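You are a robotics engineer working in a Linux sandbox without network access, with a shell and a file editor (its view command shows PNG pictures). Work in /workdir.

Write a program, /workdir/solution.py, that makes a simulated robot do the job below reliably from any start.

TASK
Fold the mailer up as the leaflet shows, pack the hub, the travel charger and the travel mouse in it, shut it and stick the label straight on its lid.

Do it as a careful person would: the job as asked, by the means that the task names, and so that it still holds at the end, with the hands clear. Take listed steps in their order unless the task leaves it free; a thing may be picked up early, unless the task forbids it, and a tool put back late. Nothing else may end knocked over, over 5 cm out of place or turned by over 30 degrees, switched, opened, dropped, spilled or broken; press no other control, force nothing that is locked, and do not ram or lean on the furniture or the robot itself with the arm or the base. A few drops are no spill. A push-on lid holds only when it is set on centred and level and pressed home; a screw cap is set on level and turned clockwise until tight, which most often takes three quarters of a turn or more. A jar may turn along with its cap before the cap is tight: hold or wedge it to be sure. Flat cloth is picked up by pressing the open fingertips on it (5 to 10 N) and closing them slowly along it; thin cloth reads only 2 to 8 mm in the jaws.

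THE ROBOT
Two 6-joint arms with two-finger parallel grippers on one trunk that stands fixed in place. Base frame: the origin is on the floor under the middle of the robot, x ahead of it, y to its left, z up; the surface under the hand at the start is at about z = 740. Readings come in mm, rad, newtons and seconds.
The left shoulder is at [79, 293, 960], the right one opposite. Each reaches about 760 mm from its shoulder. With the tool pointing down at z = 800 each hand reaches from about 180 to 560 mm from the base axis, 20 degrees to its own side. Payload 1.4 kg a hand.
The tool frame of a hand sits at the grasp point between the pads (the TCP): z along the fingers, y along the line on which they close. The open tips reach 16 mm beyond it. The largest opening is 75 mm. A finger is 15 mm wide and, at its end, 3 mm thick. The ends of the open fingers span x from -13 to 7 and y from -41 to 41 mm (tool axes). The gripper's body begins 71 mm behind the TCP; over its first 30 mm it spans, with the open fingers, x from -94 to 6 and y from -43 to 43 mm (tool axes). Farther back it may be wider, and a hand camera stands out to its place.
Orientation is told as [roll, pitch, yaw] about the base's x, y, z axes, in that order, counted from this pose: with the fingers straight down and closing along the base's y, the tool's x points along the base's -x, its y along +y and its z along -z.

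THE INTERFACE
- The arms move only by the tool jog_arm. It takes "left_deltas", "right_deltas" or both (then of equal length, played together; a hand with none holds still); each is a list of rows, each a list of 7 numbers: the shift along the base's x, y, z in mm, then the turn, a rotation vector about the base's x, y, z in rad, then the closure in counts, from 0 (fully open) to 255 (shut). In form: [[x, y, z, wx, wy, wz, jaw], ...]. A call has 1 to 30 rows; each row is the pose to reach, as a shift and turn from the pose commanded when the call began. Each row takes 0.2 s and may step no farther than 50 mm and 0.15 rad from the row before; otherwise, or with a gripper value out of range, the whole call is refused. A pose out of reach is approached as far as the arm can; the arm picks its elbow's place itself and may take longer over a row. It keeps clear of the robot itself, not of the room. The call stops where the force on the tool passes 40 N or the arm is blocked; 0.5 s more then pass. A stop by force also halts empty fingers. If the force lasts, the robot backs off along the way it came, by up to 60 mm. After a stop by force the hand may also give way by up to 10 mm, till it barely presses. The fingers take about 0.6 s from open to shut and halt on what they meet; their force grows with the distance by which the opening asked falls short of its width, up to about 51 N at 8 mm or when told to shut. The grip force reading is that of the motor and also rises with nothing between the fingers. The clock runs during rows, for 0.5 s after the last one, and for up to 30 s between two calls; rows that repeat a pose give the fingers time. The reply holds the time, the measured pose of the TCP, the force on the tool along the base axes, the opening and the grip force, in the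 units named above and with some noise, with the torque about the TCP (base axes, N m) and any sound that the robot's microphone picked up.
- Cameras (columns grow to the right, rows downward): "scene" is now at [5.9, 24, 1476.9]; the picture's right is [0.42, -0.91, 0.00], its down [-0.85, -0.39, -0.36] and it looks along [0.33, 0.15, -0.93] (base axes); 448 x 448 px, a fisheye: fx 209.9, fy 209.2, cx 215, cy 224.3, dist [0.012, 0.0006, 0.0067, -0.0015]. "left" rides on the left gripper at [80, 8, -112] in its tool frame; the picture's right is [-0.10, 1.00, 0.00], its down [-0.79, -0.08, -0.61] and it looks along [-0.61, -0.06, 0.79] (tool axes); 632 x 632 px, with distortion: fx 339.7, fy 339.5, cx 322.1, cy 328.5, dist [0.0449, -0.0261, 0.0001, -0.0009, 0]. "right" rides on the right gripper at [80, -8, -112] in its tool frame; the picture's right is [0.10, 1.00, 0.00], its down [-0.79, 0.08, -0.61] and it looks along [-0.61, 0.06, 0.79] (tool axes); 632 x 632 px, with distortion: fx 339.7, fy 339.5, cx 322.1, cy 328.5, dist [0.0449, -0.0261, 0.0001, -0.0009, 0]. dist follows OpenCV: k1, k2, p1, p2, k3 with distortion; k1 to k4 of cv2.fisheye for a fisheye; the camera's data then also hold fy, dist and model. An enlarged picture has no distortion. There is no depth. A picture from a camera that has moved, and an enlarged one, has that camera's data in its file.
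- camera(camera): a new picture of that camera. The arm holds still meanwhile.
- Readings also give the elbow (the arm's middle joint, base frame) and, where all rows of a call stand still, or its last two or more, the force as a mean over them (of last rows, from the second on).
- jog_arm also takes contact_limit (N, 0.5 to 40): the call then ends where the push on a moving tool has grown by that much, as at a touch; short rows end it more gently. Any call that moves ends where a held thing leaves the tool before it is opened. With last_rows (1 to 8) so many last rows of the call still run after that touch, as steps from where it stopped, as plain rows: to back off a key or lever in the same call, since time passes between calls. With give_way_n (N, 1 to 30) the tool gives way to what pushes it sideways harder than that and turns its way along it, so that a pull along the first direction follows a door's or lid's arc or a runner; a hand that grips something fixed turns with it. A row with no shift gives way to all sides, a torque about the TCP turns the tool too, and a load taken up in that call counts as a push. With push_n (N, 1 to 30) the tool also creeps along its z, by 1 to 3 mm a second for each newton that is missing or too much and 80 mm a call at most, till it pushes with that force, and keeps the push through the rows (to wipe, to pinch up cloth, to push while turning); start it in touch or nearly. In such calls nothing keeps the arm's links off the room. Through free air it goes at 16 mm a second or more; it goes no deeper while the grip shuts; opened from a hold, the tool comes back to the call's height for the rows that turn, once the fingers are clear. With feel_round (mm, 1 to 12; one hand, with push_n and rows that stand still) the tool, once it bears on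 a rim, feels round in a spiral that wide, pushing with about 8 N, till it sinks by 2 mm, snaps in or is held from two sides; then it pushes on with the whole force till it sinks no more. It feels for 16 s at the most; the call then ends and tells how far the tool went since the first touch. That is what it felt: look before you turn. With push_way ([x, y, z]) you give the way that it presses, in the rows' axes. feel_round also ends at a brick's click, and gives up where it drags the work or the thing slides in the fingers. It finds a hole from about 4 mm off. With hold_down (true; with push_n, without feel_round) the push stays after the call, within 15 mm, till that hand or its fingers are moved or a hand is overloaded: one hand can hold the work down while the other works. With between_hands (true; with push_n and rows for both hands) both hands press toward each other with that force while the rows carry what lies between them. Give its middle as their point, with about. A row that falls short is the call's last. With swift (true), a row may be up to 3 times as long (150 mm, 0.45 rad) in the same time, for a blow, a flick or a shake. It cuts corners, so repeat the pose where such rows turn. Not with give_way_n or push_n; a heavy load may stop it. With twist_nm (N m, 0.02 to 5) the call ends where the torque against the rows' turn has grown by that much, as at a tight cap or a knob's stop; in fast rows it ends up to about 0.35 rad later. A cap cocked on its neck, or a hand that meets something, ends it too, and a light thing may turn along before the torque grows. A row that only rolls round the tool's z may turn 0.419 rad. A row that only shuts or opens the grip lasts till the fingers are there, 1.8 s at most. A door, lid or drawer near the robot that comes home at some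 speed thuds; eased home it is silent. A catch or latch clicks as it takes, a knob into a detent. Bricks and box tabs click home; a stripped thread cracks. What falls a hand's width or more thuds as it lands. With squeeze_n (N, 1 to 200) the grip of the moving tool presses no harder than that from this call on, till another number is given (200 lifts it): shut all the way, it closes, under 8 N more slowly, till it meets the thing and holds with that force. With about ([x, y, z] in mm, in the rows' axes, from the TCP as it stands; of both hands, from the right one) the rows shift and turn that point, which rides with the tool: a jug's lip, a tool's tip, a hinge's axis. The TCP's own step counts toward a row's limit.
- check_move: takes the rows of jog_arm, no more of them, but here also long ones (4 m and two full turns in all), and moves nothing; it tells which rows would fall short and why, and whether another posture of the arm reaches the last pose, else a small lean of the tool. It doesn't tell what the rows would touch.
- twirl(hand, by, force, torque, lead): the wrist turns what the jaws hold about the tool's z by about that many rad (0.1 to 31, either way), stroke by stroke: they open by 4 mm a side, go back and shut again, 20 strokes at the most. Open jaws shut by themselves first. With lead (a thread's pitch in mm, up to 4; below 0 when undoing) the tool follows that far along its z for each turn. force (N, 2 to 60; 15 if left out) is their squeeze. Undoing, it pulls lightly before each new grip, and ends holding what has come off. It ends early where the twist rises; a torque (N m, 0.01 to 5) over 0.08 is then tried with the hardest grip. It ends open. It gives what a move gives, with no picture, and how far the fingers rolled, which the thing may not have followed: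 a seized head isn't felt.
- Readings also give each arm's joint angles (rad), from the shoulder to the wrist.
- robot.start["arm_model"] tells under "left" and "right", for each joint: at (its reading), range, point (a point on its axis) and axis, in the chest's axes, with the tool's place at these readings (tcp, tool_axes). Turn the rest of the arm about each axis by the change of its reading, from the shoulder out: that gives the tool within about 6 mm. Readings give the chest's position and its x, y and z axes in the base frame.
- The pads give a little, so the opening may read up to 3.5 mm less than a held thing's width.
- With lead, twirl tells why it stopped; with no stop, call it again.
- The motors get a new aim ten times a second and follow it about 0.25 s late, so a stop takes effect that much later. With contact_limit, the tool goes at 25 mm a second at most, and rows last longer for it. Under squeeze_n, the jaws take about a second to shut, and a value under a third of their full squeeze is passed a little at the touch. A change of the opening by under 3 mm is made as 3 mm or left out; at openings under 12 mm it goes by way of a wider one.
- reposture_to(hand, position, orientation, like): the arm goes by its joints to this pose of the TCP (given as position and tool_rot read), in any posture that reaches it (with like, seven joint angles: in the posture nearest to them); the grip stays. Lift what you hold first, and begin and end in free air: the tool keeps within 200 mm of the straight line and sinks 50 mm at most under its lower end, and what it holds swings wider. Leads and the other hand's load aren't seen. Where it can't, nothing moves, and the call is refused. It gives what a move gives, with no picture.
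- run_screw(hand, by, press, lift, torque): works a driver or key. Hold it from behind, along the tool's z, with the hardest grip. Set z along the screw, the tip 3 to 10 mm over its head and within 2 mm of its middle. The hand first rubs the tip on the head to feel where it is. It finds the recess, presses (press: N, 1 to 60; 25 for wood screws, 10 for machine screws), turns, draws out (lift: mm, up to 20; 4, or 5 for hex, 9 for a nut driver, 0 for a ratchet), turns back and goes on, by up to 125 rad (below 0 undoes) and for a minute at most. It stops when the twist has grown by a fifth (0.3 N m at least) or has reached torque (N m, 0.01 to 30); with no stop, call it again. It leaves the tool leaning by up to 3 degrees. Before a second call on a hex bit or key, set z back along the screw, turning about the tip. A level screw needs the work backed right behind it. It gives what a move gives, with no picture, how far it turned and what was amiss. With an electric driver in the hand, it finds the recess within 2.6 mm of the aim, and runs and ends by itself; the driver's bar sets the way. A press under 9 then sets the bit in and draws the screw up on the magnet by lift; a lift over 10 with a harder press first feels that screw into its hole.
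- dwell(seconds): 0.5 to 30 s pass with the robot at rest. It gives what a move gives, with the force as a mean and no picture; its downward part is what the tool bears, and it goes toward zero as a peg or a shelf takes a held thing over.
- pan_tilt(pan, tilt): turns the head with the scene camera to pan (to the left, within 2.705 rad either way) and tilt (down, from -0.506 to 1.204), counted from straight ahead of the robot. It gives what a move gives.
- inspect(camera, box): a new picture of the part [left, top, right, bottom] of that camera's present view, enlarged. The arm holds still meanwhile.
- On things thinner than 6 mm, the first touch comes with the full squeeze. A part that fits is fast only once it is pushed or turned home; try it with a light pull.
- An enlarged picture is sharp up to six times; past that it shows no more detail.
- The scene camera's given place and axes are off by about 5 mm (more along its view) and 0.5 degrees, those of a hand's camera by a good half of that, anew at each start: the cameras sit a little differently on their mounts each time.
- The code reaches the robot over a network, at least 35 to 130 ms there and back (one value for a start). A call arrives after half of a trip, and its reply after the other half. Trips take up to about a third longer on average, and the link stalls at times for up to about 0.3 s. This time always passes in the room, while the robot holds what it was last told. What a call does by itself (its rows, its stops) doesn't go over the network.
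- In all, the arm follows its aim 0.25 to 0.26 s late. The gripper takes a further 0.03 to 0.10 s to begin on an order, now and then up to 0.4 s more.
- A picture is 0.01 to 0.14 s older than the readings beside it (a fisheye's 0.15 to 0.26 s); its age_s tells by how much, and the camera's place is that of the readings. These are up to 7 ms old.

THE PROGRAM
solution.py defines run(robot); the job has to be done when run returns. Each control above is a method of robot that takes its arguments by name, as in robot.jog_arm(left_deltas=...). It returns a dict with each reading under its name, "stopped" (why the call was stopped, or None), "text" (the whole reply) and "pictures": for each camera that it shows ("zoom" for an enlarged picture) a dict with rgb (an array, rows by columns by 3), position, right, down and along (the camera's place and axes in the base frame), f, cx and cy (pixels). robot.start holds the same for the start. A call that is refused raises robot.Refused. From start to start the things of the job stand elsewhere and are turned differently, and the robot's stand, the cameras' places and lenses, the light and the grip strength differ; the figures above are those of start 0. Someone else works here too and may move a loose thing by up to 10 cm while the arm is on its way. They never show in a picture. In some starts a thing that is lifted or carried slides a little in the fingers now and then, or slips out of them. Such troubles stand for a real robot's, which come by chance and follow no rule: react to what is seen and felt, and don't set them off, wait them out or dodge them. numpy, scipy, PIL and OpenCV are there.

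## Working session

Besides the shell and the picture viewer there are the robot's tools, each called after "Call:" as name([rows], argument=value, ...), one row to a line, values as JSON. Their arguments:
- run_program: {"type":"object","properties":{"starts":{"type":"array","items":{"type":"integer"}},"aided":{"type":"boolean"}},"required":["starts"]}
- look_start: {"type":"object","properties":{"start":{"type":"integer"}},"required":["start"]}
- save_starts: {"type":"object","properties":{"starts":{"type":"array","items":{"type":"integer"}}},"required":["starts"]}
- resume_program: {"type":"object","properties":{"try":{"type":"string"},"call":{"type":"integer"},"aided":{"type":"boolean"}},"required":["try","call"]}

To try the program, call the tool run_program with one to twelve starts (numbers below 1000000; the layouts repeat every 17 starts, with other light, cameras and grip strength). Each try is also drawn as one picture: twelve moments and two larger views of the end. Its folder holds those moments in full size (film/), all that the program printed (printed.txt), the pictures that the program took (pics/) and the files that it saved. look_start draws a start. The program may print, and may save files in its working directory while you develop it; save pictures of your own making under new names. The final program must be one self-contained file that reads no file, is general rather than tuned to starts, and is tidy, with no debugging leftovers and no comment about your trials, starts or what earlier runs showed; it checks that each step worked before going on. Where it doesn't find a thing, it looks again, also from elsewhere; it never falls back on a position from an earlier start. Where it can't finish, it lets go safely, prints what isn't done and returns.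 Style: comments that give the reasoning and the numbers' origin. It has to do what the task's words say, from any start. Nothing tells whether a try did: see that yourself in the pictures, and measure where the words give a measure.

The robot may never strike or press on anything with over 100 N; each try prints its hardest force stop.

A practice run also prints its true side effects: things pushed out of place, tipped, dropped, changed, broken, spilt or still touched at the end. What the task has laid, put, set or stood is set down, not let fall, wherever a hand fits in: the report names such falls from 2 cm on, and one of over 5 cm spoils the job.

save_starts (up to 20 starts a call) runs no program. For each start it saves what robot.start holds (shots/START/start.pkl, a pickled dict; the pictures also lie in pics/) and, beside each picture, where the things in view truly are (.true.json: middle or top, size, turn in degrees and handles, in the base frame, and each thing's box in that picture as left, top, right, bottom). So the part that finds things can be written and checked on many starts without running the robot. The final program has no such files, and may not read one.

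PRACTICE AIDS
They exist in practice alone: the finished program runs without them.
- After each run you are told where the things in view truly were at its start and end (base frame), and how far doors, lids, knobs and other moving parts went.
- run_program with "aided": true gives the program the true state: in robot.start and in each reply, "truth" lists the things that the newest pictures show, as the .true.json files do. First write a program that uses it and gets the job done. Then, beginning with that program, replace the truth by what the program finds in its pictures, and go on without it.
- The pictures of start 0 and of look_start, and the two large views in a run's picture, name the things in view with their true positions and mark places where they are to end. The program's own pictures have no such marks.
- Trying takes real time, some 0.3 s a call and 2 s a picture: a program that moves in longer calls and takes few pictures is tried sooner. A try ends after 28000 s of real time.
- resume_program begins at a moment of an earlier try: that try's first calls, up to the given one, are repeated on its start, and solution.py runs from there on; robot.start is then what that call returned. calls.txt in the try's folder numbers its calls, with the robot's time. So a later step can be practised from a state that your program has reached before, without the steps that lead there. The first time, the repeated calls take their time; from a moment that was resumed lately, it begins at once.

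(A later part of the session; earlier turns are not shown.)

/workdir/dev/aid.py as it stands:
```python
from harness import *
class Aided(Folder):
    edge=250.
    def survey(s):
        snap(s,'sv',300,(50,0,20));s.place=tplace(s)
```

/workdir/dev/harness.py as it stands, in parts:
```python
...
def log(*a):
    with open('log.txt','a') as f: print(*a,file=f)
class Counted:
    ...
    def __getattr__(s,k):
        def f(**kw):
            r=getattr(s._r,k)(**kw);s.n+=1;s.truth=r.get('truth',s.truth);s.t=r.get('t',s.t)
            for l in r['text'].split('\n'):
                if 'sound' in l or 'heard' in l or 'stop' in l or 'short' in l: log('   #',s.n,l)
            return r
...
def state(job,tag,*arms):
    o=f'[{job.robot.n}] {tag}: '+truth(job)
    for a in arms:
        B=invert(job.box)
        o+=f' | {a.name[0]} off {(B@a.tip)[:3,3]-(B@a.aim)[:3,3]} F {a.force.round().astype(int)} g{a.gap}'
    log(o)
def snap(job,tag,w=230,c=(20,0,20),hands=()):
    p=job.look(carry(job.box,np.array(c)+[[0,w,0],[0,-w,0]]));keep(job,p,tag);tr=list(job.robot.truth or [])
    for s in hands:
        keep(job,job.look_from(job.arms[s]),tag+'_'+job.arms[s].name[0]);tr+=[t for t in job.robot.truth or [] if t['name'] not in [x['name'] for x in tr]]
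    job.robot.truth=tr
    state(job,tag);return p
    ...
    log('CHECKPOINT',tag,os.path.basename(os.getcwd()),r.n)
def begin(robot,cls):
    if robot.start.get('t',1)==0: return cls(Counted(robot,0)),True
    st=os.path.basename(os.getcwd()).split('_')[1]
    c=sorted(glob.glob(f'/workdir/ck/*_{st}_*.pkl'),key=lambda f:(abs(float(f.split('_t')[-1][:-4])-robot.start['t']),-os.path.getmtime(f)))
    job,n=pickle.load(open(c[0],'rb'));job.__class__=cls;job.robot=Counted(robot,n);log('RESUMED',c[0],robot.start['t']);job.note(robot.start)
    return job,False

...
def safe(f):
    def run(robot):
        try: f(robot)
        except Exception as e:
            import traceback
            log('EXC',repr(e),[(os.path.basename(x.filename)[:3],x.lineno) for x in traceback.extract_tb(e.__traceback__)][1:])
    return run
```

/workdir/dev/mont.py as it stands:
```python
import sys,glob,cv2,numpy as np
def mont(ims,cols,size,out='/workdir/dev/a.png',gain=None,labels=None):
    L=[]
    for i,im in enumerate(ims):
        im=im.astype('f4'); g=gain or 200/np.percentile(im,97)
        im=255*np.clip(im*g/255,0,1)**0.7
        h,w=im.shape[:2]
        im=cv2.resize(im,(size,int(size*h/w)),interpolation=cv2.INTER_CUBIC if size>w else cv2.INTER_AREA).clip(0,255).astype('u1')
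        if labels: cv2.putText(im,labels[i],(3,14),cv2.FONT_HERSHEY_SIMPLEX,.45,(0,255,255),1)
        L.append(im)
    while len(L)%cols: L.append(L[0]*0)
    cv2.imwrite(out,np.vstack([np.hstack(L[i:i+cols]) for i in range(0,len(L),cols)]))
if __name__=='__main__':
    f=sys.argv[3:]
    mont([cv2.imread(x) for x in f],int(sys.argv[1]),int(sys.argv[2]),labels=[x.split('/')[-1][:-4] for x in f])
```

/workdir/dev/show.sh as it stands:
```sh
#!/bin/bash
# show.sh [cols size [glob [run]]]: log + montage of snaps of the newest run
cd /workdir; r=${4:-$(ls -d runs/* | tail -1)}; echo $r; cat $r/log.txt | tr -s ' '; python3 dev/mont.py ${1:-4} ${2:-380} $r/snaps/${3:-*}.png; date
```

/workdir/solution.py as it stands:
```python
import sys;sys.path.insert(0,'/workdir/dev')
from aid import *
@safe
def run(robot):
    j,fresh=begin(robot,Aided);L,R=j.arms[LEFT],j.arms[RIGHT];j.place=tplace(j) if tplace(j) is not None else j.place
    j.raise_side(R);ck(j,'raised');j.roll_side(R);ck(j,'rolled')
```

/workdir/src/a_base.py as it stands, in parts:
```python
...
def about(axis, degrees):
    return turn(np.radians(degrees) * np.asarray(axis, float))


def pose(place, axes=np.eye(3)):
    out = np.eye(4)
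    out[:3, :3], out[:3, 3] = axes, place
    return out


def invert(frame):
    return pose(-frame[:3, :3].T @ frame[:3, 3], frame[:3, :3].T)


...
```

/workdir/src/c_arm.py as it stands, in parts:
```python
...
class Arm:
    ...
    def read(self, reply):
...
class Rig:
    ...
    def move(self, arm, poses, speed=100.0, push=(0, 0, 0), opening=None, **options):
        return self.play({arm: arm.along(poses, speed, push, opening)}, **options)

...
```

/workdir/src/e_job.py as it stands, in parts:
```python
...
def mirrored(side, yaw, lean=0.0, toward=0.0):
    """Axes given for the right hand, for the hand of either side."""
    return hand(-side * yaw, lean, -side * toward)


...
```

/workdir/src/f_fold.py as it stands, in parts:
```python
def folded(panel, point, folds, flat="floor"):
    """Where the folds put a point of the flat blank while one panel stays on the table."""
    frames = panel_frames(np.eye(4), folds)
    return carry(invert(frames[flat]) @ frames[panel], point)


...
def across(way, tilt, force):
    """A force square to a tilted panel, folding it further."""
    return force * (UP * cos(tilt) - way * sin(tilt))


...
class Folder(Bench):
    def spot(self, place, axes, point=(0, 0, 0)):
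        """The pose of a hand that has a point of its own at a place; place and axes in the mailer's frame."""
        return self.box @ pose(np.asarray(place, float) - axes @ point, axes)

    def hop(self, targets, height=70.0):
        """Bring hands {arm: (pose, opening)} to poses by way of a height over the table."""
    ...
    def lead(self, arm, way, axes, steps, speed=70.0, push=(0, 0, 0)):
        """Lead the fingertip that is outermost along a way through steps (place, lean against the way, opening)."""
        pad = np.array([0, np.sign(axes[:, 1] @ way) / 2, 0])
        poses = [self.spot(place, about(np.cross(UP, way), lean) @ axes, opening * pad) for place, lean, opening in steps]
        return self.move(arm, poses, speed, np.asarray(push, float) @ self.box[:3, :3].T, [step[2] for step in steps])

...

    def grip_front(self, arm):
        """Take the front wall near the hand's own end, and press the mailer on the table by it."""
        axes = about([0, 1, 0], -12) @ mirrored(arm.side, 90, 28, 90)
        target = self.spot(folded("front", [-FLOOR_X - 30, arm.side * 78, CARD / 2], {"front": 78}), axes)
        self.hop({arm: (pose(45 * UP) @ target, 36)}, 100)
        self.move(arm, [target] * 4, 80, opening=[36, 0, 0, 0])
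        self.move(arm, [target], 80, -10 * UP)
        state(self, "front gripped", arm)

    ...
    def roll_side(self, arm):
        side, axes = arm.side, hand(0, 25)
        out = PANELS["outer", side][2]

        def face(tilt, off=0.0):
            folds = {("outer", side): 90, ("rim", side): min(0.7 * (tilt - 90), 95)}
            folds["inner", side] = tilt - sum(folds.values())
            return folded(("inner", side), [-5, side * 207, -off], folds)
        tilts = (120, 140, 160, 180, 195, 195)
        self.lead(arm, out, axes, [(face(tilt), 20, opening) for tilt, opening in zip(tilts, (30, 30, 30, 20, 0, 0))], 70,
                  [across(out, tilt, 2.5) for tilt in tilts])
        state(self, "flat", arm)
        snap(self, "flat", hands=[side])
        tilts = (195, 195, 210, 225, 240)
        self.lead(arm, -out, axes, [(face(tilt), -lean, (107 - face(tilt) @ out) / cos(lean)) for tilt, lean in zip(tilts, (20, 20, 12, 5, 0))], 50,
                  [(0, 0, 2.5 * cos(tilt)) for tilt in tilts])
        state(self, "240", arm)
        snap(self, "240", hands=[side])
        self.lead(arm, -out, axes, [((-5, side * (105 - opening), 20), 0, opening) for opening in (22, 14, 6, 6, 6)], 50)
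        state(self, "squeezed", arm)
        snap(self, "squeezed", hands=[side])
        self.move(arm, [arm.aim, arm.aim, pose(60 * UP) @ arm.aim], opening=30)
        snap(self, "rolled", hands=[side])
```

Call:
resume_program(try="038_start1", call=126, aided=true)

```text
start 1: the program ran to its end; ended at 263 s after 22 calls; force stops 0; side effects: kit box front is still touched; kit box right inner is still touched; picture: runs/039_start1/film.png
truly, at the start (base frame, mm): mailer middle [419.0, 37.0, 741.0], turned -91.0 degrees; hub middle [558.0, 265.0, 748.0], turned -106.0 degrees; mailer inside top [423.0, 37.0, 743.0], turned -91.0 degrees; travel charger middle [346.0, -248.0, 751.0], turned -26.0 degrees; travel mouse middle [473.0, 427.0, 752.0], turned -119.0 degrees; label middle [657.0, -173.0, 815.0], turned -52.0 degrees; mailer right front ear middle [333.0, -86.0, 741.0], turned to -0.0 degrees (shut 90.0, open 0.0); mailer right wall top middle [416.0, -127.0, 741.0], turned to 0.0 degrees (shut 90.0, open 0.0); mailer right outer wall middle [417.0, -95.0, 741.0], turned to -0.0 degrees (shut 90.0, open 0.0); mailer right inner wall middle [416.0, -158.0, 741.0], turned to 0.0 degrees (shut 90.0, open 0.0); mailer left front ear middle [337.0, 163.0, 741.0], turned to -0.0 degrees (shut 90.0, open 0.0); mailer front wall middle [334.0, 39.0, 741.0], turned to 0.0 degrees (shut 90.0, open 0.0); mailer left outer wall middle [421.0, 169.0, 741.0], turned to -0.0 degrees (shut 90.0, open 0.0); mailer left wall top middle [421.0, 201.0, 741.0], turned to 0.0 degrees (shut 90.0, open 0.0); mailer left inner wall middle [421.0, 232.0, 741.0], turned to 0.0 degrees (shut 90.0, open 0.0); mailer right back ear middle [500.0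, -89.0, 741.0], turned to 0.0 degrees (shut 90.0, open 0.0)
truly, at the end (base frame, mm): mailer middle [351.0, -42.0, 743.0], turned -92.0 degrees; hub middle [558.0, 265.0, 748.0], turned -106.0 degrees; mailer inside top [355.0, -42.0, 744.0], turned -92.0 degrees; travel charger middle [342.0, -267.0, 751.0], turned -2.0 degrees; label middle [657.0, -165.0, 815.0], turned -57.0 degrees; mailer right inner wall middle [348.0, -149.0, 811.0], turned to 64.7 degrees (shut 90.0, open 0.0); mailer left front ear middle [293.0, 86.0, 768.0], turned to -0.9 degrees (shut 90.0, open 0.0); mailer right wall top middle [347.0, -175.0, 796.0], turned to 32.0 degrees (shut 90.0, open 0.0); mailer right front ear middle [310.0, -140.0, 776.0], turned to 89.2 degrees (shut 90.0, open 0.0); mailer right outer wall middle [348.0, -160.0, 768.0], turned to 57.9 degrees (shut 90.0, open 0.0); mailer front wall middle [289.0, -39.0, 770.0], turned to 77.2 degrees (shut 90.0, open 0.0); mailer right lid wing middle [428.0, -156.0, 854.0], turned to 0.0 degrees (shut 90.0, open 0.0); mailer left outer wall middle [356.0, 90.0, 742.0], turned to 0.8 degrees (shut 90.0, open 0.0); mailer left wall top middle [357.0, 122.0, 742.0], turned to 0.0 degrees (shut 90.0, open 0.0); mailer lid middle [432.0, -43.0, 852.0], turned to 6.4 degrees (shut 90.0, open 0.0); mailer back wall middle [416.0, -43.0, 770.0], turned to 74.5 degrees (shut 90.0, open 0.0)
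truly, parts that move: mailer right front ear turns from 90 (shut) to 0 (open) degrees: -0 at the start, -0.4 to 154.8 on the way, 89.2 at the end; mailer right wall top turns from 90 (shut) to 0 (open) degrees: 0 at the start, 0 to 53.1 on the way, 32 at the end; mailer right outer wall turns from 90 (shut) to 0 (open) degrees: -0 at the start, -0 to 93.1 on the way, 57.9 at the end; mailer right inner wall turns from 90 (shut) to 0 (open) degrees: 0 at the start, 0 to 105.8 on the way, 64.7 at the end; mailer left front ear turns from 90 (shut) to 0 (open) degrees: -0 at the start, -0.9 to -0 on the way, -0.9 at the end; mailer front wall turns from 90 (shut) to 0 (open) degrees: 0 at the start, 0 to 77.6 on the way, 77.2 at the end; mailer left outer wall turns from 90 (shut) to 0 (open) degrees: -0 at the start, -0 to 2.3 on the way, 0.8 at the end; mailer left wall top turns from 90 (shut) to 0 (open) degrees: 0 at the start, -0.2 to 0 on the way, 0 at the end
```

```bash
cd /workdir && dev/show.sh 4 380
```

```text
runs/039_start1
RESUMED /workdir/ck/038_start1_126_t239.3.pkl 239.3
[129] under: box 351,-23,752 h1 TILT 6 F=72 Lo=2 RBe=80 RFe=91 Ri=1 Ro=2
[132] propped: box 355,-25,742 h1 F=78 RBe=80 RFe=91 Ri=8 Ro=14 Rt=9
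[134] raised: box 355,-25,742 h1 F=78 RBe=86 RFe=91 Ri=6 Ro=79 Rt=7
CHECKPOINT raised 039_start1 135
[136] flat: box 355,-25,742 h1 B=74 F=78 RBe=104 RFe=104 Ri=52 Ro=93 Rt=53 | r off [-2. 1. 0.5] F [-1 0 4] g0.0
[138] flat: box 355,-25,742 h1 B=74 F=78 RBe=104 RFe=104 Ri=52 Ro=93 Rt=53
[139] 240: box 357,-32,741 h0 B=74 F=77 RBe=89 RFe=90 Ri=104 Ro=89 Rt=37 | r off [ 6.3 29. 8.8] F [-5 4 14] g31.5
[141] 240: box 357,-32,741 h0 B=74 F=77 RBe=89 RFe=90 Ri=104 Ro=89 Rt=37
[142] squeezed: box 357,-32,741 h0 B=74 F=77 RBe=89 RFe=89 Ri=106 Ro=89 Rt=36 | r off [ 7.8 30.1 6.5] F [-2 8 7] g5.2
[144] squeezed: box 357,-32,741 h0 B=74 F=77 RBe=89 RFe=89 Ri=106 Ro=89 Rt=36
[147] rolled: box 351,-42,743 h-2 TILT 1 F=77 RBe=80 RFe=89 Ri=65 Ro=58 Rt=32
CHECKPOINT rolled 039_start1 148
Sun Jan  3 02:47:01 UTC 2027
```

View /workdir/dev/a.png

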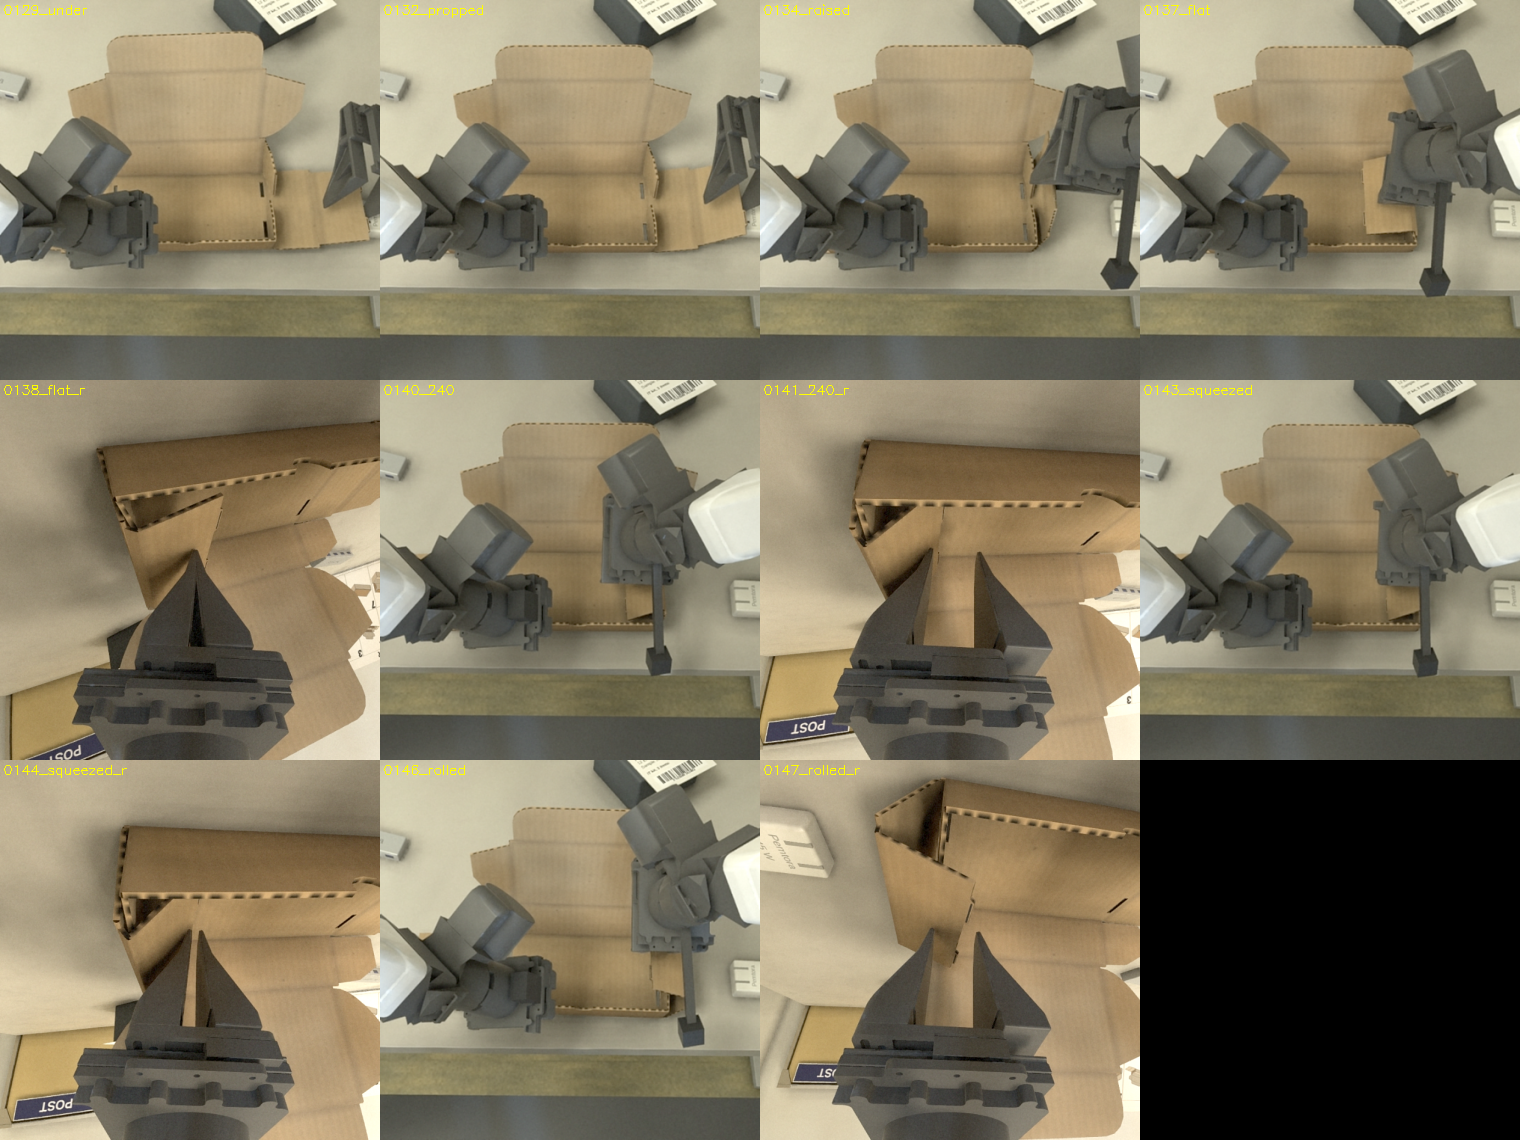

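```bash
cd /workdir && python3 - <<'E'
s=open('src/f_fold.py').read()
a=s.index('        axes = about([0, 1, 0], -12)');b=s.index('        self.hop({arm: (pose(45')
s=s[:a]+'        target = self.front_grip(arm.side, 78)\n'+s[b:]
s=s.replace('''    def grip_front(''','''    def front_grip(self, side, angle):
        return self.spot(folded("front", [-FLOOR_X - 30, side * 78, CARD / 2], {"front": angle}),
                         about([0, 1, 0], angle - 90) @ mirrored(side, 90, 28, 90))

    def grip_front(''')
a=s.index('        def face(tilt');b=s.index('        state(self, "squeezed"')
s=s[:a]+'''        def face(tilt):
            folds = {("outer", side): 90, ("rim", side): tilt / 2 - 45, ("inner", side): tilt / 2 - 45}
            return folded(("inner", side), [-12, side * 207, 0], folds)
        self.move(self.arms[-side], [self.front_grip(-side, 87)], 60, -10 * UP)
        tilts = (120, 135, 140, 140)
        self.lead(arm, out, axes, [(face(tilt), 10, opening) for tilt, opening in zip(tilts, (30, 25, 10, 0))], 70,
                  [across(out, tilt, 2.5) for tilt in tilts])
        tilts = (140, 140, 160, 180, 200, 220, 240)
        self.lead(arm, -out, axes, [(face(tilt), 0, opening) for tilt, opening in zip(tilts, (20, 40, 60, 62, 58, 46, 33))], 60,
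                  [(0, 0, 2.5 * cos(tilt)) for tilt in tilts])
        state(self, "240", arm)
        snap(self, "240", hands=[side])
        self.lead(arm, -out, axes, [((-12, side * (105 - opening), 20), 0, opening) for opening in (22, 14, 6, 6, 6)], 50)
'''+s[b:]
open('src/f_fold.py','w').write(s)
E
sed -i "s/j.raise_side(R);ck(j,'raised');//" solution.py
```

```text
(no output)
```

Call:
resume_program(try="039_start1", call=135, aided=true)

```text
start 1: the program ran to its end; ended at 260 s after 7 calls; force stops 1, the hardest at 55 N; side effects: kit box front is still touched; kit box right front ear is still touched; kit box right side is still touched; kit box right roll is still touched; kit box right inner is still touched; picture: runs/040_start1/film.png
truly, at the start (base frame, mm): mailer middle [419.0, 37.0, 741.0], turned -91.0 degrees; hub middle [558.0, 265.0, 748.0], turned -106.0 degrees; mailer inside top [423.0, 37.0, 743.0], turned -91.0 degrees; travel charger middle [346.0, -248.0, 751.0], turned -26.0 degrees; travel mouse middle [473.0, 427.0, 752.0], turned -119.0 degrees; label middle [657.0, -173.0, 815.0], turned -52.0 degrees; mailer right front ear middle [333.0, -86.0, 741.0], turned to -0.0 degrees (shut 90.0, open 0.0); mailer right wall top middle [416.0, -127.0, 741.0], turned to 0.0 degrees (shut 90.0, open 0.0); mailer right outer wall middle [417.0, -95.0, 741.0], turned to -0.0 degrees (shut 90.0, open 0.0); mailer right inner wall middle [416.0, -158.0, 741.0], turned to 0.0 degrees (shut 90.0, open 0.0); mailer left front ear middle [337.0, 163.0, 741.0], turned to -0.0 degrees (shut 90.0, open 0.0); mailer front wall middle [334.0, 39.0, 741.0], turned to 0.0 degrees (shut 90.0, open 0.0); mailer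 left outer wall middle [421.0, 169.0, 741.0], turned to -0.0 degrees (shut 90.0, open 0.0); mailer left wall top middle [421.0, 201.0, 741.0], turned to 0.0 degrees (shut 90.0, open 0.0); mailer left inner wall middle [421.0, 232.0, 741.0], turned to 0.0 degrees (shut 90.0, open 0.0); mailer right back ear middle [500.0, -89.0, 741.0], turned to 0.0 degrees (shut 90.0, open 0.0)
truly, at the end (base frame, mm): mailer middle [356.0, -26.0, 742.0], turned -90.0 degrees; hub middle [558.0, 265.0, 748.0], turned -106.0 degrees; mailer inside top [360.0, -26.0, 743.0], turned -90.0 degrees; travel charger middle [342.0, -267.0, 751.0], turned -2.0 degrees; label middle [657.0, -165.0, 815.0], turned -57.0 degrees; mailer right wall top middle [357.0, -136.0, 802.0], turned to 15.5 degrees (shut 90.0, open 0.0); mailer right front ear middle [323.0, -127.0, 771.0], turned to 88.2 degrees (shut 90.0, open 0.0); mailer right inner wall middle [357.0, -133.0, 833.0], turned to -2.3 degrees (shut 90.0, open 0.0); mailer right outer wall middle [357.0, -133.0, 770.0], turned to 82.5 degrees (shut 90.0, open 0.0); mailer left front ear middle [296.0, 98.0, 769.0], turned to -0.9 degrees (shut 90.0, open 0.0); mailer right back ear middle [398.0, -127.0, 775.0], turned to 86.8 degrees (shut 90.0, open 0.0); mailer left outer wall middle [355.0, 106.0, 742.0], turned to 0.8 degrees (shut 90.0, open 0.0); mailer front wall middle [297.0, -26.0, 770.0], turned to 84.4 degrees (shut 90.0, open 0.0); mailer left wall top middle [355.0, 138.0, 743.0], turned to 0.0 degrees (shut 90.0, open 0.0); mailer right lid wing middle [439.0, -138.0, 851.0], turned to 0.0 degrees (shut 90.0, open 0.0); mailer left inner wall middle [355.0, 169.0, 743.0], turned to 0.2 degrees (shut 90.0, open 0.0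)
truly, parts that move: mailer right front ear turns from 90 (shut) to 0 (open) degrees: -0 at the start, -0 to 94.1 on the way, 88.2 at the end; mailer right wall top turns from 90 (shut) to 0 (open) degrees: 0 at the start, 0 to 40.9 on the way, 15.5 at the end; mailer right outer wall turns from 90 (shut) to 0 (open) degrees: -0 at the start, -0 to 90.6 on the way, 82.5 at the end; mailer right inner wall turns from 90 (shut) to 0 (open) degrees: 0 at the start, -2.3 to 7.9 on the way, -2.3 at the end; mailer left front ear turns from 90 (shut) to 0 (open) degrees: -0 at the start, -0.9 to -0 on the way, -0.9 at the end; mailer front wall turns from 90 (shut) to 0 (open) degrees: 0 at the start, 0 to 86.6 on the way, 84.4 at the end; mailer left outer wall turns from 90 (shut) to 0 (open) degrees: -0 at the start, -0 to 2.3 on the way, 0.8 at the end; mailer left wall top turns from 90 (shut) to 0 (open) degrees: 0 at the start, -0.2 to 0 on the way, 0 at the end
```

```bash
cd /workdir && dev/show.sh 3 420
```

```text
runs/040_start1
RESUMED /workdir/ck/039_start1_135_t251.5.pkl 251.5
[138] 240: box 355,-25,741 h1 F=87 LBe=-1 RBe=80 RFe=85 Ri=2 Ro=56 Rt=41 | r off [ -5.1 -25.1 4.6] F [-3 -5 33] g35.1
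[140] 240: box 355,-25,741 h1 F=87 RBe=80 RFe=85 Ri=2 Ro=56 Rt=41
 # 141 stops so far: 1, the hardest at 55 N
 # 141 stopped in row 2 (right hand): the force on the tool passed its limit at 55 N (the readings are from after the stop); the commanded pose is now the measured one
 # 142 stops so far: 1, the hardest at 55 N
 # 142 stopped (right hand): the held thing left the tool; the commanded pose is now the measured one
EXC Stuck('a move ended early: stopped in row 2 (right hand): the force on the tool passed its limit at 55 N (the readings are from after the stop); the commanded pose is now the measured one') [('sol', 6), ('f_f', 211), ('f_f', 81), ('c_a', 209), ('c_a', 205)]
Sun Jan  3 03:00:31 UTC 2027
```

View /workdir/dev/a.png

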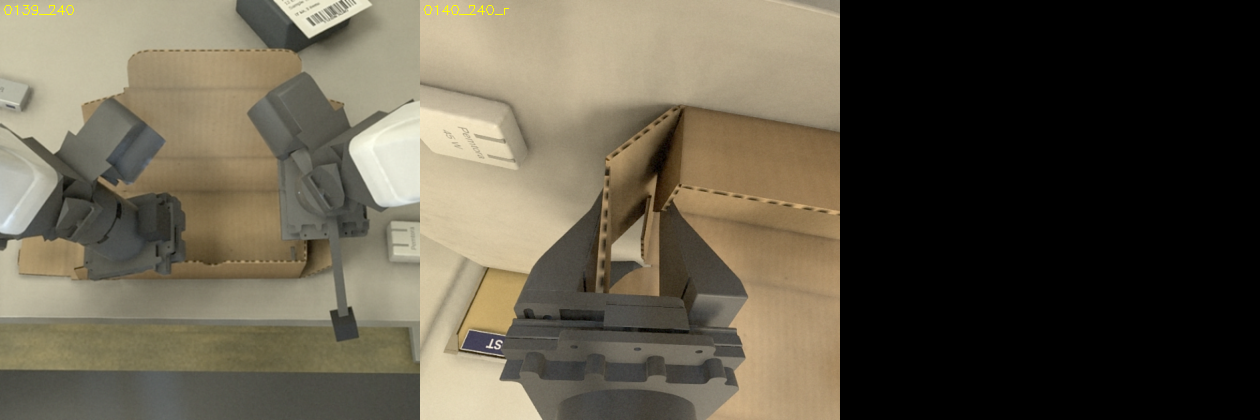

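```bash
cd /workdir && python3 - <<'E'
s=open('src/f_fold.py').read()
a=s.index('        tilts = (120, 135');b=s.index('        state(self, "240"')
s=s[:a]+'''        tilts = (120, 140, 160, 185, 185, 185)
        self.lead(arm, out, axes, [(face(tilt), 22, opening) for tilt, opening in zip(tilts, (30, 30, 30, 25, 10, 0))], 70,
                  [across(out, tilt, 2.5) for tilt in tilts])
        tilts = (160, 160, 160, 165, 182, 200, 220, 240)
        self.lead(arm, -out, axes, [(face(tilt), 5, opening) for tilt, opening in zip(tilts, (0, 20, 40, 62, 62, 58, 46, 33))], 70,
                  [(0, 0, 2.5 * cos(tilt)) for tilt in tilts])
'''+s[b:]
open('src/f_fold.py','w').write(s)
E
```

```text
(no output)
```

Call:
resume_program(try="039_start1", call=135, aided=true)

```text
start 1: the program ran to its end; ended at 260 s after 4 calls; force stops 1, the hardest at 48 N; side effects: kit box front is still touched; kit box right inner is still touched; picture: runs/041_start1/film.png
truly, at the start (base frame, mm): mailer middle [419.0, 37.0, 741.0], turned -91.0 degrees; hub middle [558.0, 265.0, 748.0], turned -106.0 degrees; mailer inside top [423.0, 37.0, 743.0], turned -91.0 degrees; travel charger middle [346.0, -248.0, 751.0], turned -26.0 degrees; travel mouse middle [473.0, 427.0, 752.0], turned -119.0 degrees; label middle [657.0, -173.0, 815.0], turned -52.0 degrees; mailer right front ear middle [333.0, -86.0, 741.0], turned to -0.0 degrees (shut 90.0, open 0.0); mailer right wall top middle [416.0, -127.0, 741.0], turned to 0.0 degrees (shut 90.0, open 0.0); mailer right outer wall middle [417.0, -95.0, 741.0], turned to -0.0 degrees (shut 90.0, open 0.0); mailer right inner wall middle [416.0, -158.0, 741.0], turned to 0.0 degrees (shut 90.0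, open 0.0); mailer left front ear middle [337.0, 163.0, 741.0], turned to -0.0 degrees (shut 90.0, open 0.0); mailer front wall middle [334.0, 39.0, 741.0], turned to 0.0 degrees (shut 90.0, open 0.0); mailer left outer wall middle [421.0, 169.0, 741.0], turned to -0.0 degrees (shut 90.0, open 0.0); mailer left wall top middle [421.0, 201.0, 741.0], turned to 0.0 degrees (shut 90.0, open 0.0); mailer left inner wall middle [421.0, 232.0, 741.0], turned to 0.0 degrees (shut 90.0, open 0.0); mailer right back ear middle [500.0, -89.0, 741.0], turned to 0.0 degrees (shut 90.0, open 0.0)
truly, at the end (base frame, mm): mailer middle [355.0, -25.0, 741.0], turned -89.0 degrees; hub middle [558.0, 265.0, 748.0], turned -106.0 degrees; mailer inside top [359.0, -25.0, 743.0], turned -89.0 degrees; travel charger middle [342.0, -267.0, 751.0], turned -2.0 degrees; label middle [657.0, -165.0, 815.0], turned -57.0 degrees; mailer right wall top middle [356.0, -132.0, 801.0], turned to 43.6 degrees (shut 90.0, open 0.0); mailer right inner wall middle [356.0, -103.0, 794.0], turned to 71.5 degrees (shut 90.0, open 0.0); mailer left front ear middle [295.0, 99.0, 769.0], turned to -0.9 degrees (shut 90.0, open 0.0); mailer right front ear middle [323.0, -125.0, 770.0], turned to 91.0 degrees (shut 90.0, open 0.0); mailer right outer wall middle [356.0, -131.0, 770.0], turned to 84.3 degrees (shut 90.0, open 0.0); mailer right back ear middle [396.0, -125.0, 775.0], turned to 88.1 degrees (shut 90.0, open 0.0); mailer left outer wall middle [353.0, 107.0, 742.0], turned to 0.8 degrees (shut 90.0, open 0.0); mailer front wall middle [297.0, -26.0, 770.0], turned to 86.8 degrees (shut 90.0, open 0.0); mailer left wall top middle [353.0, 139.0, 742.0], turned to 0.0 degrees (shut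 90.0, open 0.0); mailer right lid wing middle [437.0, -137.0, 852.0], turned to 0.0 degrees (shut 90.0, open 0.0); mailer left inner wall middle [352.0, 170.0, 743.0], turned to 0.2 degrees (shut 90.0, open 0.0)
truly, parts that move: mailer right front ear turns from 90 (shut) to 0 (open) degrees: -0 at the start, -0 to 91 on the way, 91 at the end; mailer right wall top turns from 90 (shut) to 0 (open) degrees: 0 at the start, 0 to 63.9 on the way, 43.6 at the end; mailer right outer wall turns from 90 (shut) to 0 (open) degrees: -0 at the start, -0 to 88.8 on the way, 84.3 at the end; mailer right inner wall turns from 90 (shut) to 0 (open) degrees: 0 at the start, 0 to 76.5 on the way, 71.5 at the end; mailer left front ear turns from 90 (shut) to 0 (open) degrees: -0 at the start, -0.9 to -0 on the way, -0.9 at the end; mailer front wall turns from 90 (shut) to 0 (open) degrees: 0 at the start, 0 to 86.8 on the way, 86.8 at the end; mailer left outer wall turns from 90 (shut) to 0 (open) degrees: -0 at the start, -0 to 0.8 on the way, 0.8 at the end; mailer left wall top turns from 90 (shut) to 0 (open) degrees: 0 at the start, 0 to 0 on the way, 0 at the end
```

```bash
cd /workdir && dev/show.sh 3 420
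```

```text
runs/041_start1
RESUMED /workdir/ck/039_start1_135_t251.5.pkl 251.5
 # 138 stops so far: 1, the hardest at 48 N
 # 138 stopped in row 14 (right hand): the force on the tool passed its limit at 48 N (the readings are from after the stop); the commanded pose is now the measured one
 # 139 stops so far: 1, the hardest at 48 N
EXC Stuck('a move ended early: stopped in row 14 (right hand): the force on the tool passed its limit at 48 N (the readings are from after the stop); the commanded pose is now the measured one') [('sol', 6), ('f_f', 207), ('f_f', 81), ('c_a', 209), ('c_a', 205)]
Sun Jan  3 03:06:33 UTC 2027[ WARN:0@0.006] global loadsave.cpp:275 findDecoder imread_('runs/041_start1/snaps/*.png'): can't open/read file: check file path/integrity
Traceback (most recent call last):
  File "/workdir/dev/mont.py", line 15, in <module>
    mont([cv2.imread(x) for x in f],int(sys.argv[1]),int(sys.argv[2]),labels=[x.split('/')[-1][:-4] for x in f])
    ~~~~^^^^^^^^^^^^^^^^^^^^^^^^^^^^^^^^^^^^^^^^^^^^^^^^^^^^^^^^^^^^^^^^^^^^^^^^^^^^^^^^^^^^^^^^^^^^^^^^^^^^^^^^
  File "/workdir/dev/mont.py", line 5, in mont
    im=im.astype('f4'); g=gain or 200/np.percentile(im,97)
       ^^^^^^^^^
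AttributeError: 'NoneType' object has no attribute 'astype'
```

View /workdir/dev/a.png

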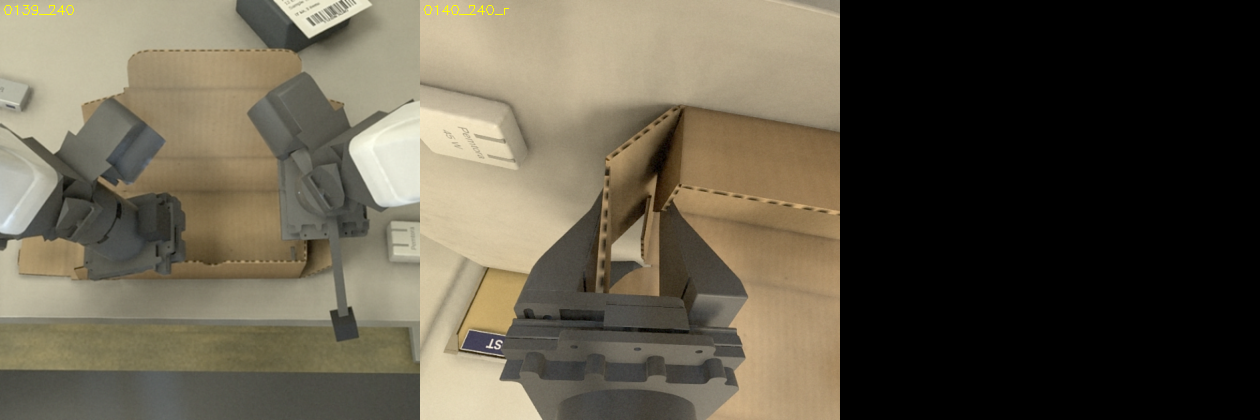

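```bash
cd /workdir && ls runs/041_start1 runs/041_start1/film; tail -4 runs/041_start1/calls.txt | cut -c1-600; python3 - <<'E'
s=open('dev/harness.py').read()
s=s.replace('''[1:])
    return run''','''[1:])
            if JOB: snap(JOB[0],'exc',hands=SIDES);state(JOB[0],'exc',*JOB[0].arms.values());log([(invert(JOB[0].box)@a.tip)[:3,3] for a in JOB[0].arms.values()])
    return run''').replace('''def begin(robot,cls):''','''JOB=[]
def begin(robot,cls):
    r=begin_(robot,cls);JOB[:]=[r[0]];return r
def begin_(robot,cls):''').replace("if 'sound' in l or","if 'so far' not in l and ('sound' in l or").replace("or 'short' in l:","or 'short' in l):")
open('dev/harness.py','w').write(s)
E
```

```text
runs/041_start1:
calls.txt
film
film.png
log.txt
printed.txt
solution.py

runs/041_start1/film:
00_250s.png
01_250s.png
02_250s.png
03_250s.png
04_250s.png
05_250s.png
06_260s.png
07_260s.png
08_260s.png
09_260s.png
10_260s.png
11_260s.png
136 252.7 s jog_arm
137 255.4 s jog_arm
138 258.9 s jog_arm
139 260.1 s reposture_to
```

Call:
resume_program(try="039_start1", call=135, aided=true)

```text
start 1: the program ran to its end; ended at 260 s after 7 calls; force stops 1, the hardest at 52 N; side effects: kit box front is still touched; kit box right inner is still touched; picture: runs/042_start1/film.png
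truly, at the start (base frame, mm): mailer middle [419.0, 37.0, 741.0], turned -91.0 degrees; hub middle [558.0, 265.0, 748.0], turned -106.0 degrees; mailer inside top [423.0, 37.0, 743.0], turned -91.0 degrees; travel charger middle [346.0, -248.0, 751.0], turned -26.0 degrees; travel mouse middle [473.0, 427.0, 752.0], turned -119.0 degrees; label middle [657.0, -173.0, 815.0], turned -52.0 degrees; mailer right front ear middle [333.0, -86.0, 741.0], turned to -0.0 degrees (shut 90.0, open 0.0); mailer right wall top middle [416.0, -127.0, 741.0], turned to 0.0 degrees (shut 90.0, open 0.0); mailer right outer wall middle [417.0, -95.0, 741.0], turned to -0.0 degrees (shut 90.0, open 0.0); mailer right inner wall middle [416.0, -158.0, 741.0], turned to 0.0 degrees (shut 90.0, open 0.0); mailer left front ear middle [337.0, 163.0, 741.0], turned to -0.0 degrees (shut 90.0, open 0.0); mailer front wall middle [334.0, 39.0, 741.0], turned to 0.0 degrees (shut 90.0, open 0.0); mailer left outer wall middle [421.0, 169.0, 741.0], turned to -0.0 degrees (shut 90.0, open 0.0); mailer left wall top middle [421.0, 201.0, 741.0], turned to 0.0 degrees (shut 90.0, open 0.0); mailer left inner wall middle [421.0, 232.0, 741.0], turned to 0.0 degrees (shut 90.0, open 0.0); mailer right back ear middle [500.0, -89.0, 741.0], turned to 0.0 degrees (shut 90.0, open 0.0)
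truly, at the end (base frame, mm): mailer middle [355.0, -25.0, 741.0], turned -89.0 degrees; hub middle [558.0, 265.0, 748.0], turned -106.0 degrees; mailer inside top [359.0, -25.0, 743.0], turned -89.0 degrees; travel charger middle [342.0, -267.0, 751.0], turned -2.0 degrees; label middle [657.0, -165.0, 815.0], turned -57.0 degrees; mailer right inner wall middle [356.0, -104.0, 800.0], turned to 44.9 degrees (shut 90.0, open 0.0); mailer right wall top middle [356.0, -135.0, 800.0], turned to 58.3 degrees (shut 90.0, open 0.0); mailer left front ear middle [295.0, 99.0, 769.0], turned to -0.9 degrees (shut 90.0, open 0.0); mailer right front ear middle [323.0, -125.0, 770.0], turned to 91.0 degrees (shut 90.0, open 0.0); mailer right outer wall middle [356.0, -133.0, 770.0], turned to 80.9 degrees (shut 90.0, open 0.0); mailer right back ear middle [396.0, -123.0, 774.0], turned to 93.0 degrees (shut 90.0, open 0.0); mailer left outer wall middle [353.0, 107.0, 742.0], turned to 0.8 degrees (shut 90.0, open 0.0); mailer front wall middle [297.0, -26.0, 770.0], turned to 86.4 degrees (shut 90.0, open 0.0); mailer left wall top middle [353.0, 139.0, 742.0], turned to 0.0 degrees (shut 90.0, open 0.0); mailer right lid wing middle [437.0, -137.0, 852.0], turned to 0.0 degrees (shut 90.0, open 0.0); mailer back wall middle [419.0, -24.0, 769.0], turned to 74.1 degrees (shut 90.0, open 0.0)
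truly, parts that move: mailer right front ear turns from 90 (shut) to 0 (open) degrees: -0 at the start, -0 to 91 on the way, 91 at the end; mailer right wall top turns from 90 (shut) to 0 (open) degrees: 0 at the start, 0 to 64.2 on the way, 58.3 at the end; mailer right outer wall turns from 90 (shut) to 0 (open) degrees: -0 at the start, -0 to 88.8 on the way, 80.9 at the end; mailer right inner wall turns from 90 (shut) to 0 (open) degrees: 0 at the start, 0 to 45.7 on the way, 44.9 at the end; mailer left front ear turns from 90 (shut) to 0 (open) degrees: -0 at the start, -0.9 to -0 on the way, -0.9 at the end; mailer front wall turns from 90 (shut) to 0 (open) degrees: 0 at the start, 0 to 86.4 on the way, 86.4 at the end; mailer left outer wall turns from 90 (shut) to 0 (open) degrees: -0 at the start, -0 to 0.8 on the way, 0.8 at the end; mailer left wall top turns from 90 (shut) to 0 (open) degrees: 0 at the start, 0 to 0 on the way, 0 at the end
```

```bash
cd /workdir && dev/show.sh 3 420
```

```text
runs/042_start1
RESUMED /workdir/ck/039_start1_135_t251.5.pkl 251.5
 # 138 stopped in row 14 (right hand): the force on the tool passed its limit at 52 N (the readings are from after the stop); the commanded pose is now the measured one
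EXC Stuck('a move ended early: stopped in row 14 (right hand): the force on the tool passed its limit at 52 N (the readings are from after the stop); the commanded pose is now the measured one') [('sol', 6), ('f_f', 207), ('f_f', 81), ('c_a', 209), ('c_a', 205)]
[142] exc: box 355,-25,741 h1 F=86 RBe=93 RFe=91 Ri=45 Ro=81 Rt=58
[142] exc: box 355,-25,741 h1 F=86 RBe=93 RFe=91 Ri=45 Ro=81 Rt=58 | l off [-0.7 1.6 -0.5] F [-1 4 8] g2.3 | r off [0.2 1.2 1. ] F [0 0 4] g36.9
[array([-58.8, 79.6, 30.9]), array([-11.1, -84.9, 62.9])]
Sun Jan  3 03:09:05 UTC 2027
```

View /workdir/dev/a.png

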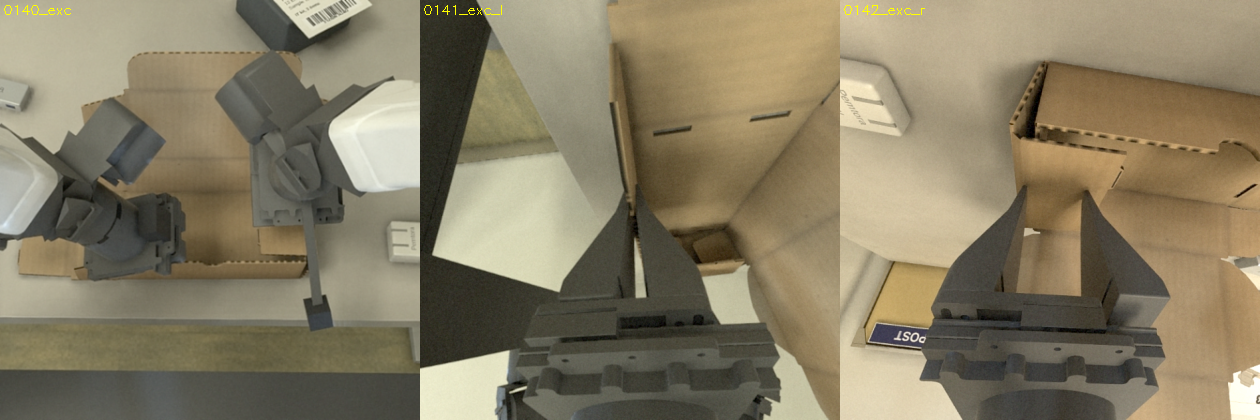

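```bash
cd /workdir && python3 - <<'E'
s=open('src/f_fold.py').read()
a=s.index('        tilts = (160, 160');b=s.index('        state(self, "240"')
s=s[:a]+'''        for steps in ([(160, 0), (160, 25), (160, 50), (160, 75), (182, 75), (208, 75)],
                      [(208, 65), (208, 55), (210, 44), (225, 38), (240, 30)]):
            self.lead(arm, -out, axes, [(face(tilt), 0, opening) for tilt, opening in steps], 70,
                      [(0, 0, 2.5 * cos(tilt)) for tilt, _ in steps])
            state(self, "roll", arm)
            snap(self, "roll", hands=[side])
'''+s[s.index('        self.lead(arm, -out, axes, [((-12'):]
open('src/f_fold.py','w').write(s)
E
```

```text
(no output)
```

Call:
resume_program(try="039_start1", call=135, aided=true)

```text
start 1: the program ran to its end; ended at 262 s after 10 calls; force stops 0; side effects: kit box front is still touched; kit box right side is still touched; kit box right inner is still touched; picture: runs/043_start1/film.png
truly, at the start (base frame, mm): mailer middle [419.0, 37.0, 741.0], turned -91.0 degrees; hub middle [558.0, 265.0, 748.0], turned -106.0 degrees; mailer inside top [423.0, 37.0, 743.0], turned -91.0 degrees; travel charger middle [346.0, -248.0, 751.0], turned -26.0 degrees; travel mouse middle [473.0, 427.0, 752.0], turned -119.0 degrees; label middle [657.0, -173.0, 815.0], turned -52.0 degrees; mailer right front ear middle [333.0, -86.0, 741.0], turned to -0.0 degrees (shut 90.0, open 0.0); mailer right wall top middle [416.0, -127.0, 741.0], turned to 0.0 degrees (shut 90.0, open 0.0); mailer right outer wall middle [417.0, -95.0, 741.0], turned to -0.0 degrees (shut 90.0, open 0.0); mailer right inner wall middle [416.0, -158.0, 741.0], turned to 0.0 degrees (shut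 90.0, open 0.0); mailer left front ear middle [337.0, 163.0, 741.0], turned to -0.0 degrees (shut 90.0, open 0.0); mailer front wall middle [334.0, 39.0, 741.0], turned to 0.0 degrees (shut 90.0, open 0.0); mailer left outer wall middle [421.0, 169.0, 741.0], turned to -0.0 degrees (shut 90.0, open 0.0); mailer left wall top middle [421.0, 201.0, 741.0], turned to 0.0 degrees (shut 90.0, open 0.0); mailer left inner wall middle [421.0, 232.0, 741.0], turned to 0.0 degrees (shut 90.0, open 0.0); mailer right back ear middle [500.0, -89.0, 741.0], turned to 0.0 degrees (shut 90.0, open 0.0)
truly, at the end (base frame, mm): mailer middle [355.0, -25.0, 741.0], turned -89.0 degrees; hub middle [558.0, 265.0, 748.0], turned -106.0 degrees; mailer inside top [359.0, -25.0, 743.0], turned -89.0 degrees; travel charger middle [342.0, -267.0, 751.0], turned -2.0 degrees; label middle [657.0, -165.0, 815.0], turned -57.0 degrees; mailer right inner wall middle [356.0, -108.0, 780.0], turned to 102.8 degrees (shut 90.0, open 0.0); mailer right wall top middle [356.0, -126.0, 801.0], turned to 42.8 degrees (shut 90.0, open 0.0); mailer right front ear middle [323.0, -125.0, 770.0], turned to 91.0 degrees (shut 90.0, open 0.0); mailer right outer wall middle [356.0, -128.0, 770.0], turned to 90.2 degrees (shut 90.0, open 0.0); mailer left front ear middle [295.0, 99.0, 769.0], turned to -0.9 degrees (shut 90.0, open 0.0); mailer right back ear middle [395.0, -124.0, 774.0], turned to 92.1 degrees (shut 90.0, open 0.0); mailer left outer wall middle [353.0, 107.0, 742.0], turned to 0.8 degrees (shut 90.0, open 0.0); mailer front wall middle [297.0, -26.0, 770.0], turned to 86.5 degrees (shut 90.0, open 0.0); mailer left wall top middle [353.0, 139.0, 742.0], turned to 0.0 degrees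 (shut 90.0, open 0.0); mailer right lid wing middle [433.0, -137.0, 852.0], turned to 0.0 degrees (shut 90.0, open 0.0); mailer back wall middle [418.0, -24.0, 769.0], turned to 76.2 degrees (shut 90.0, open 0.0)
truly, parts that move: mailer right front ear turns from 90 (shut) to 0 (open) degrees: -0 at the start, -0 to 91.2 on the way, 91 at the end; mailer right wall top turns from 90 (shut) to 0 (open) degrees: 0 at the start, 0 to 64.2 on the way, 42.8 at the end; mailer right outer wall turns from 90 (shut) to 0 (open) degrees: -0 at the start, -0 to 90.5 on the way, 90.2 at the end; mailer right inner wall turns from 90 (shut) to 0 (open) degrees: 0 at the start, 0 to 102.8 on the way, 102.8 at the end; mailer left front ear turns from 90 (shut) to 0 (open) degrees: -0 at the start, -0.9 to -0 on the way, -0.9 at the end; mailer front wall turns from 90 (shut) to 0 (open) degrees: 0 at the start, 0 to 86.5 on the way, 86.5 at the end; mailer left outer wall turns from 90 (shut) to 0 (open) degrees: -0 at the start, -0 to 0.8 on the way, 0.8 at the end; mailer left wall top turns from 90 (shut) to 0 (open) degrees: 0 at the start, 0 to 0 on the way, 0 at the end
```

```bash
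cd /workdir && dev/show.sh 4 380
```

```text
runs/043_start1
RESUMED /workdir/ck/039_start1_135_t251.5.pkl 251.5
[138] roll: box 355,-25,741 h1 F=86 RBe=105 RFe=91 Ri=72 Ro=88 Rt=38 | r off [-0.5 9.9 2.4] F [-4 1 7] g74.9
[140] roll: box 355,-25,741 h1 F=86 RBe=106 RFe=91 Ri=72 Ro=89 Rt=38
 # 141 stopped in row 5 (right hand): the held thing left the tool; the commanded pose is now the measured one
EXC Stuck('a move ended early: stopped in row 5 (right hand): the held thing left the tool; the commanded pose is now the measured one') [('sol', 6), ('f_f', 208), ('f_f', 81), ('c_a', 209), ('c_a', 205)]
[145] exc: box 355,-25,741 h1 F=86 RBe=92 RFe=91 Ri=103 Ro=90 Rt=43
[145] exc: box 355,-25,741 h1 F=86 RBe=92 RFe=91 Ri=103 Ro=90 Rt=43 | l off [-0.6 1.8 -0.6] F [0 1 6] g2.3 | r off [-0. 0.5 0.6] F [-2 -2 4] g28.9
[array([-58.7, 79.8, 30.7]), array([ -9.8, -89.5, 32.7])]
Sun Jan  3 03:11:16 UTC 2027
```

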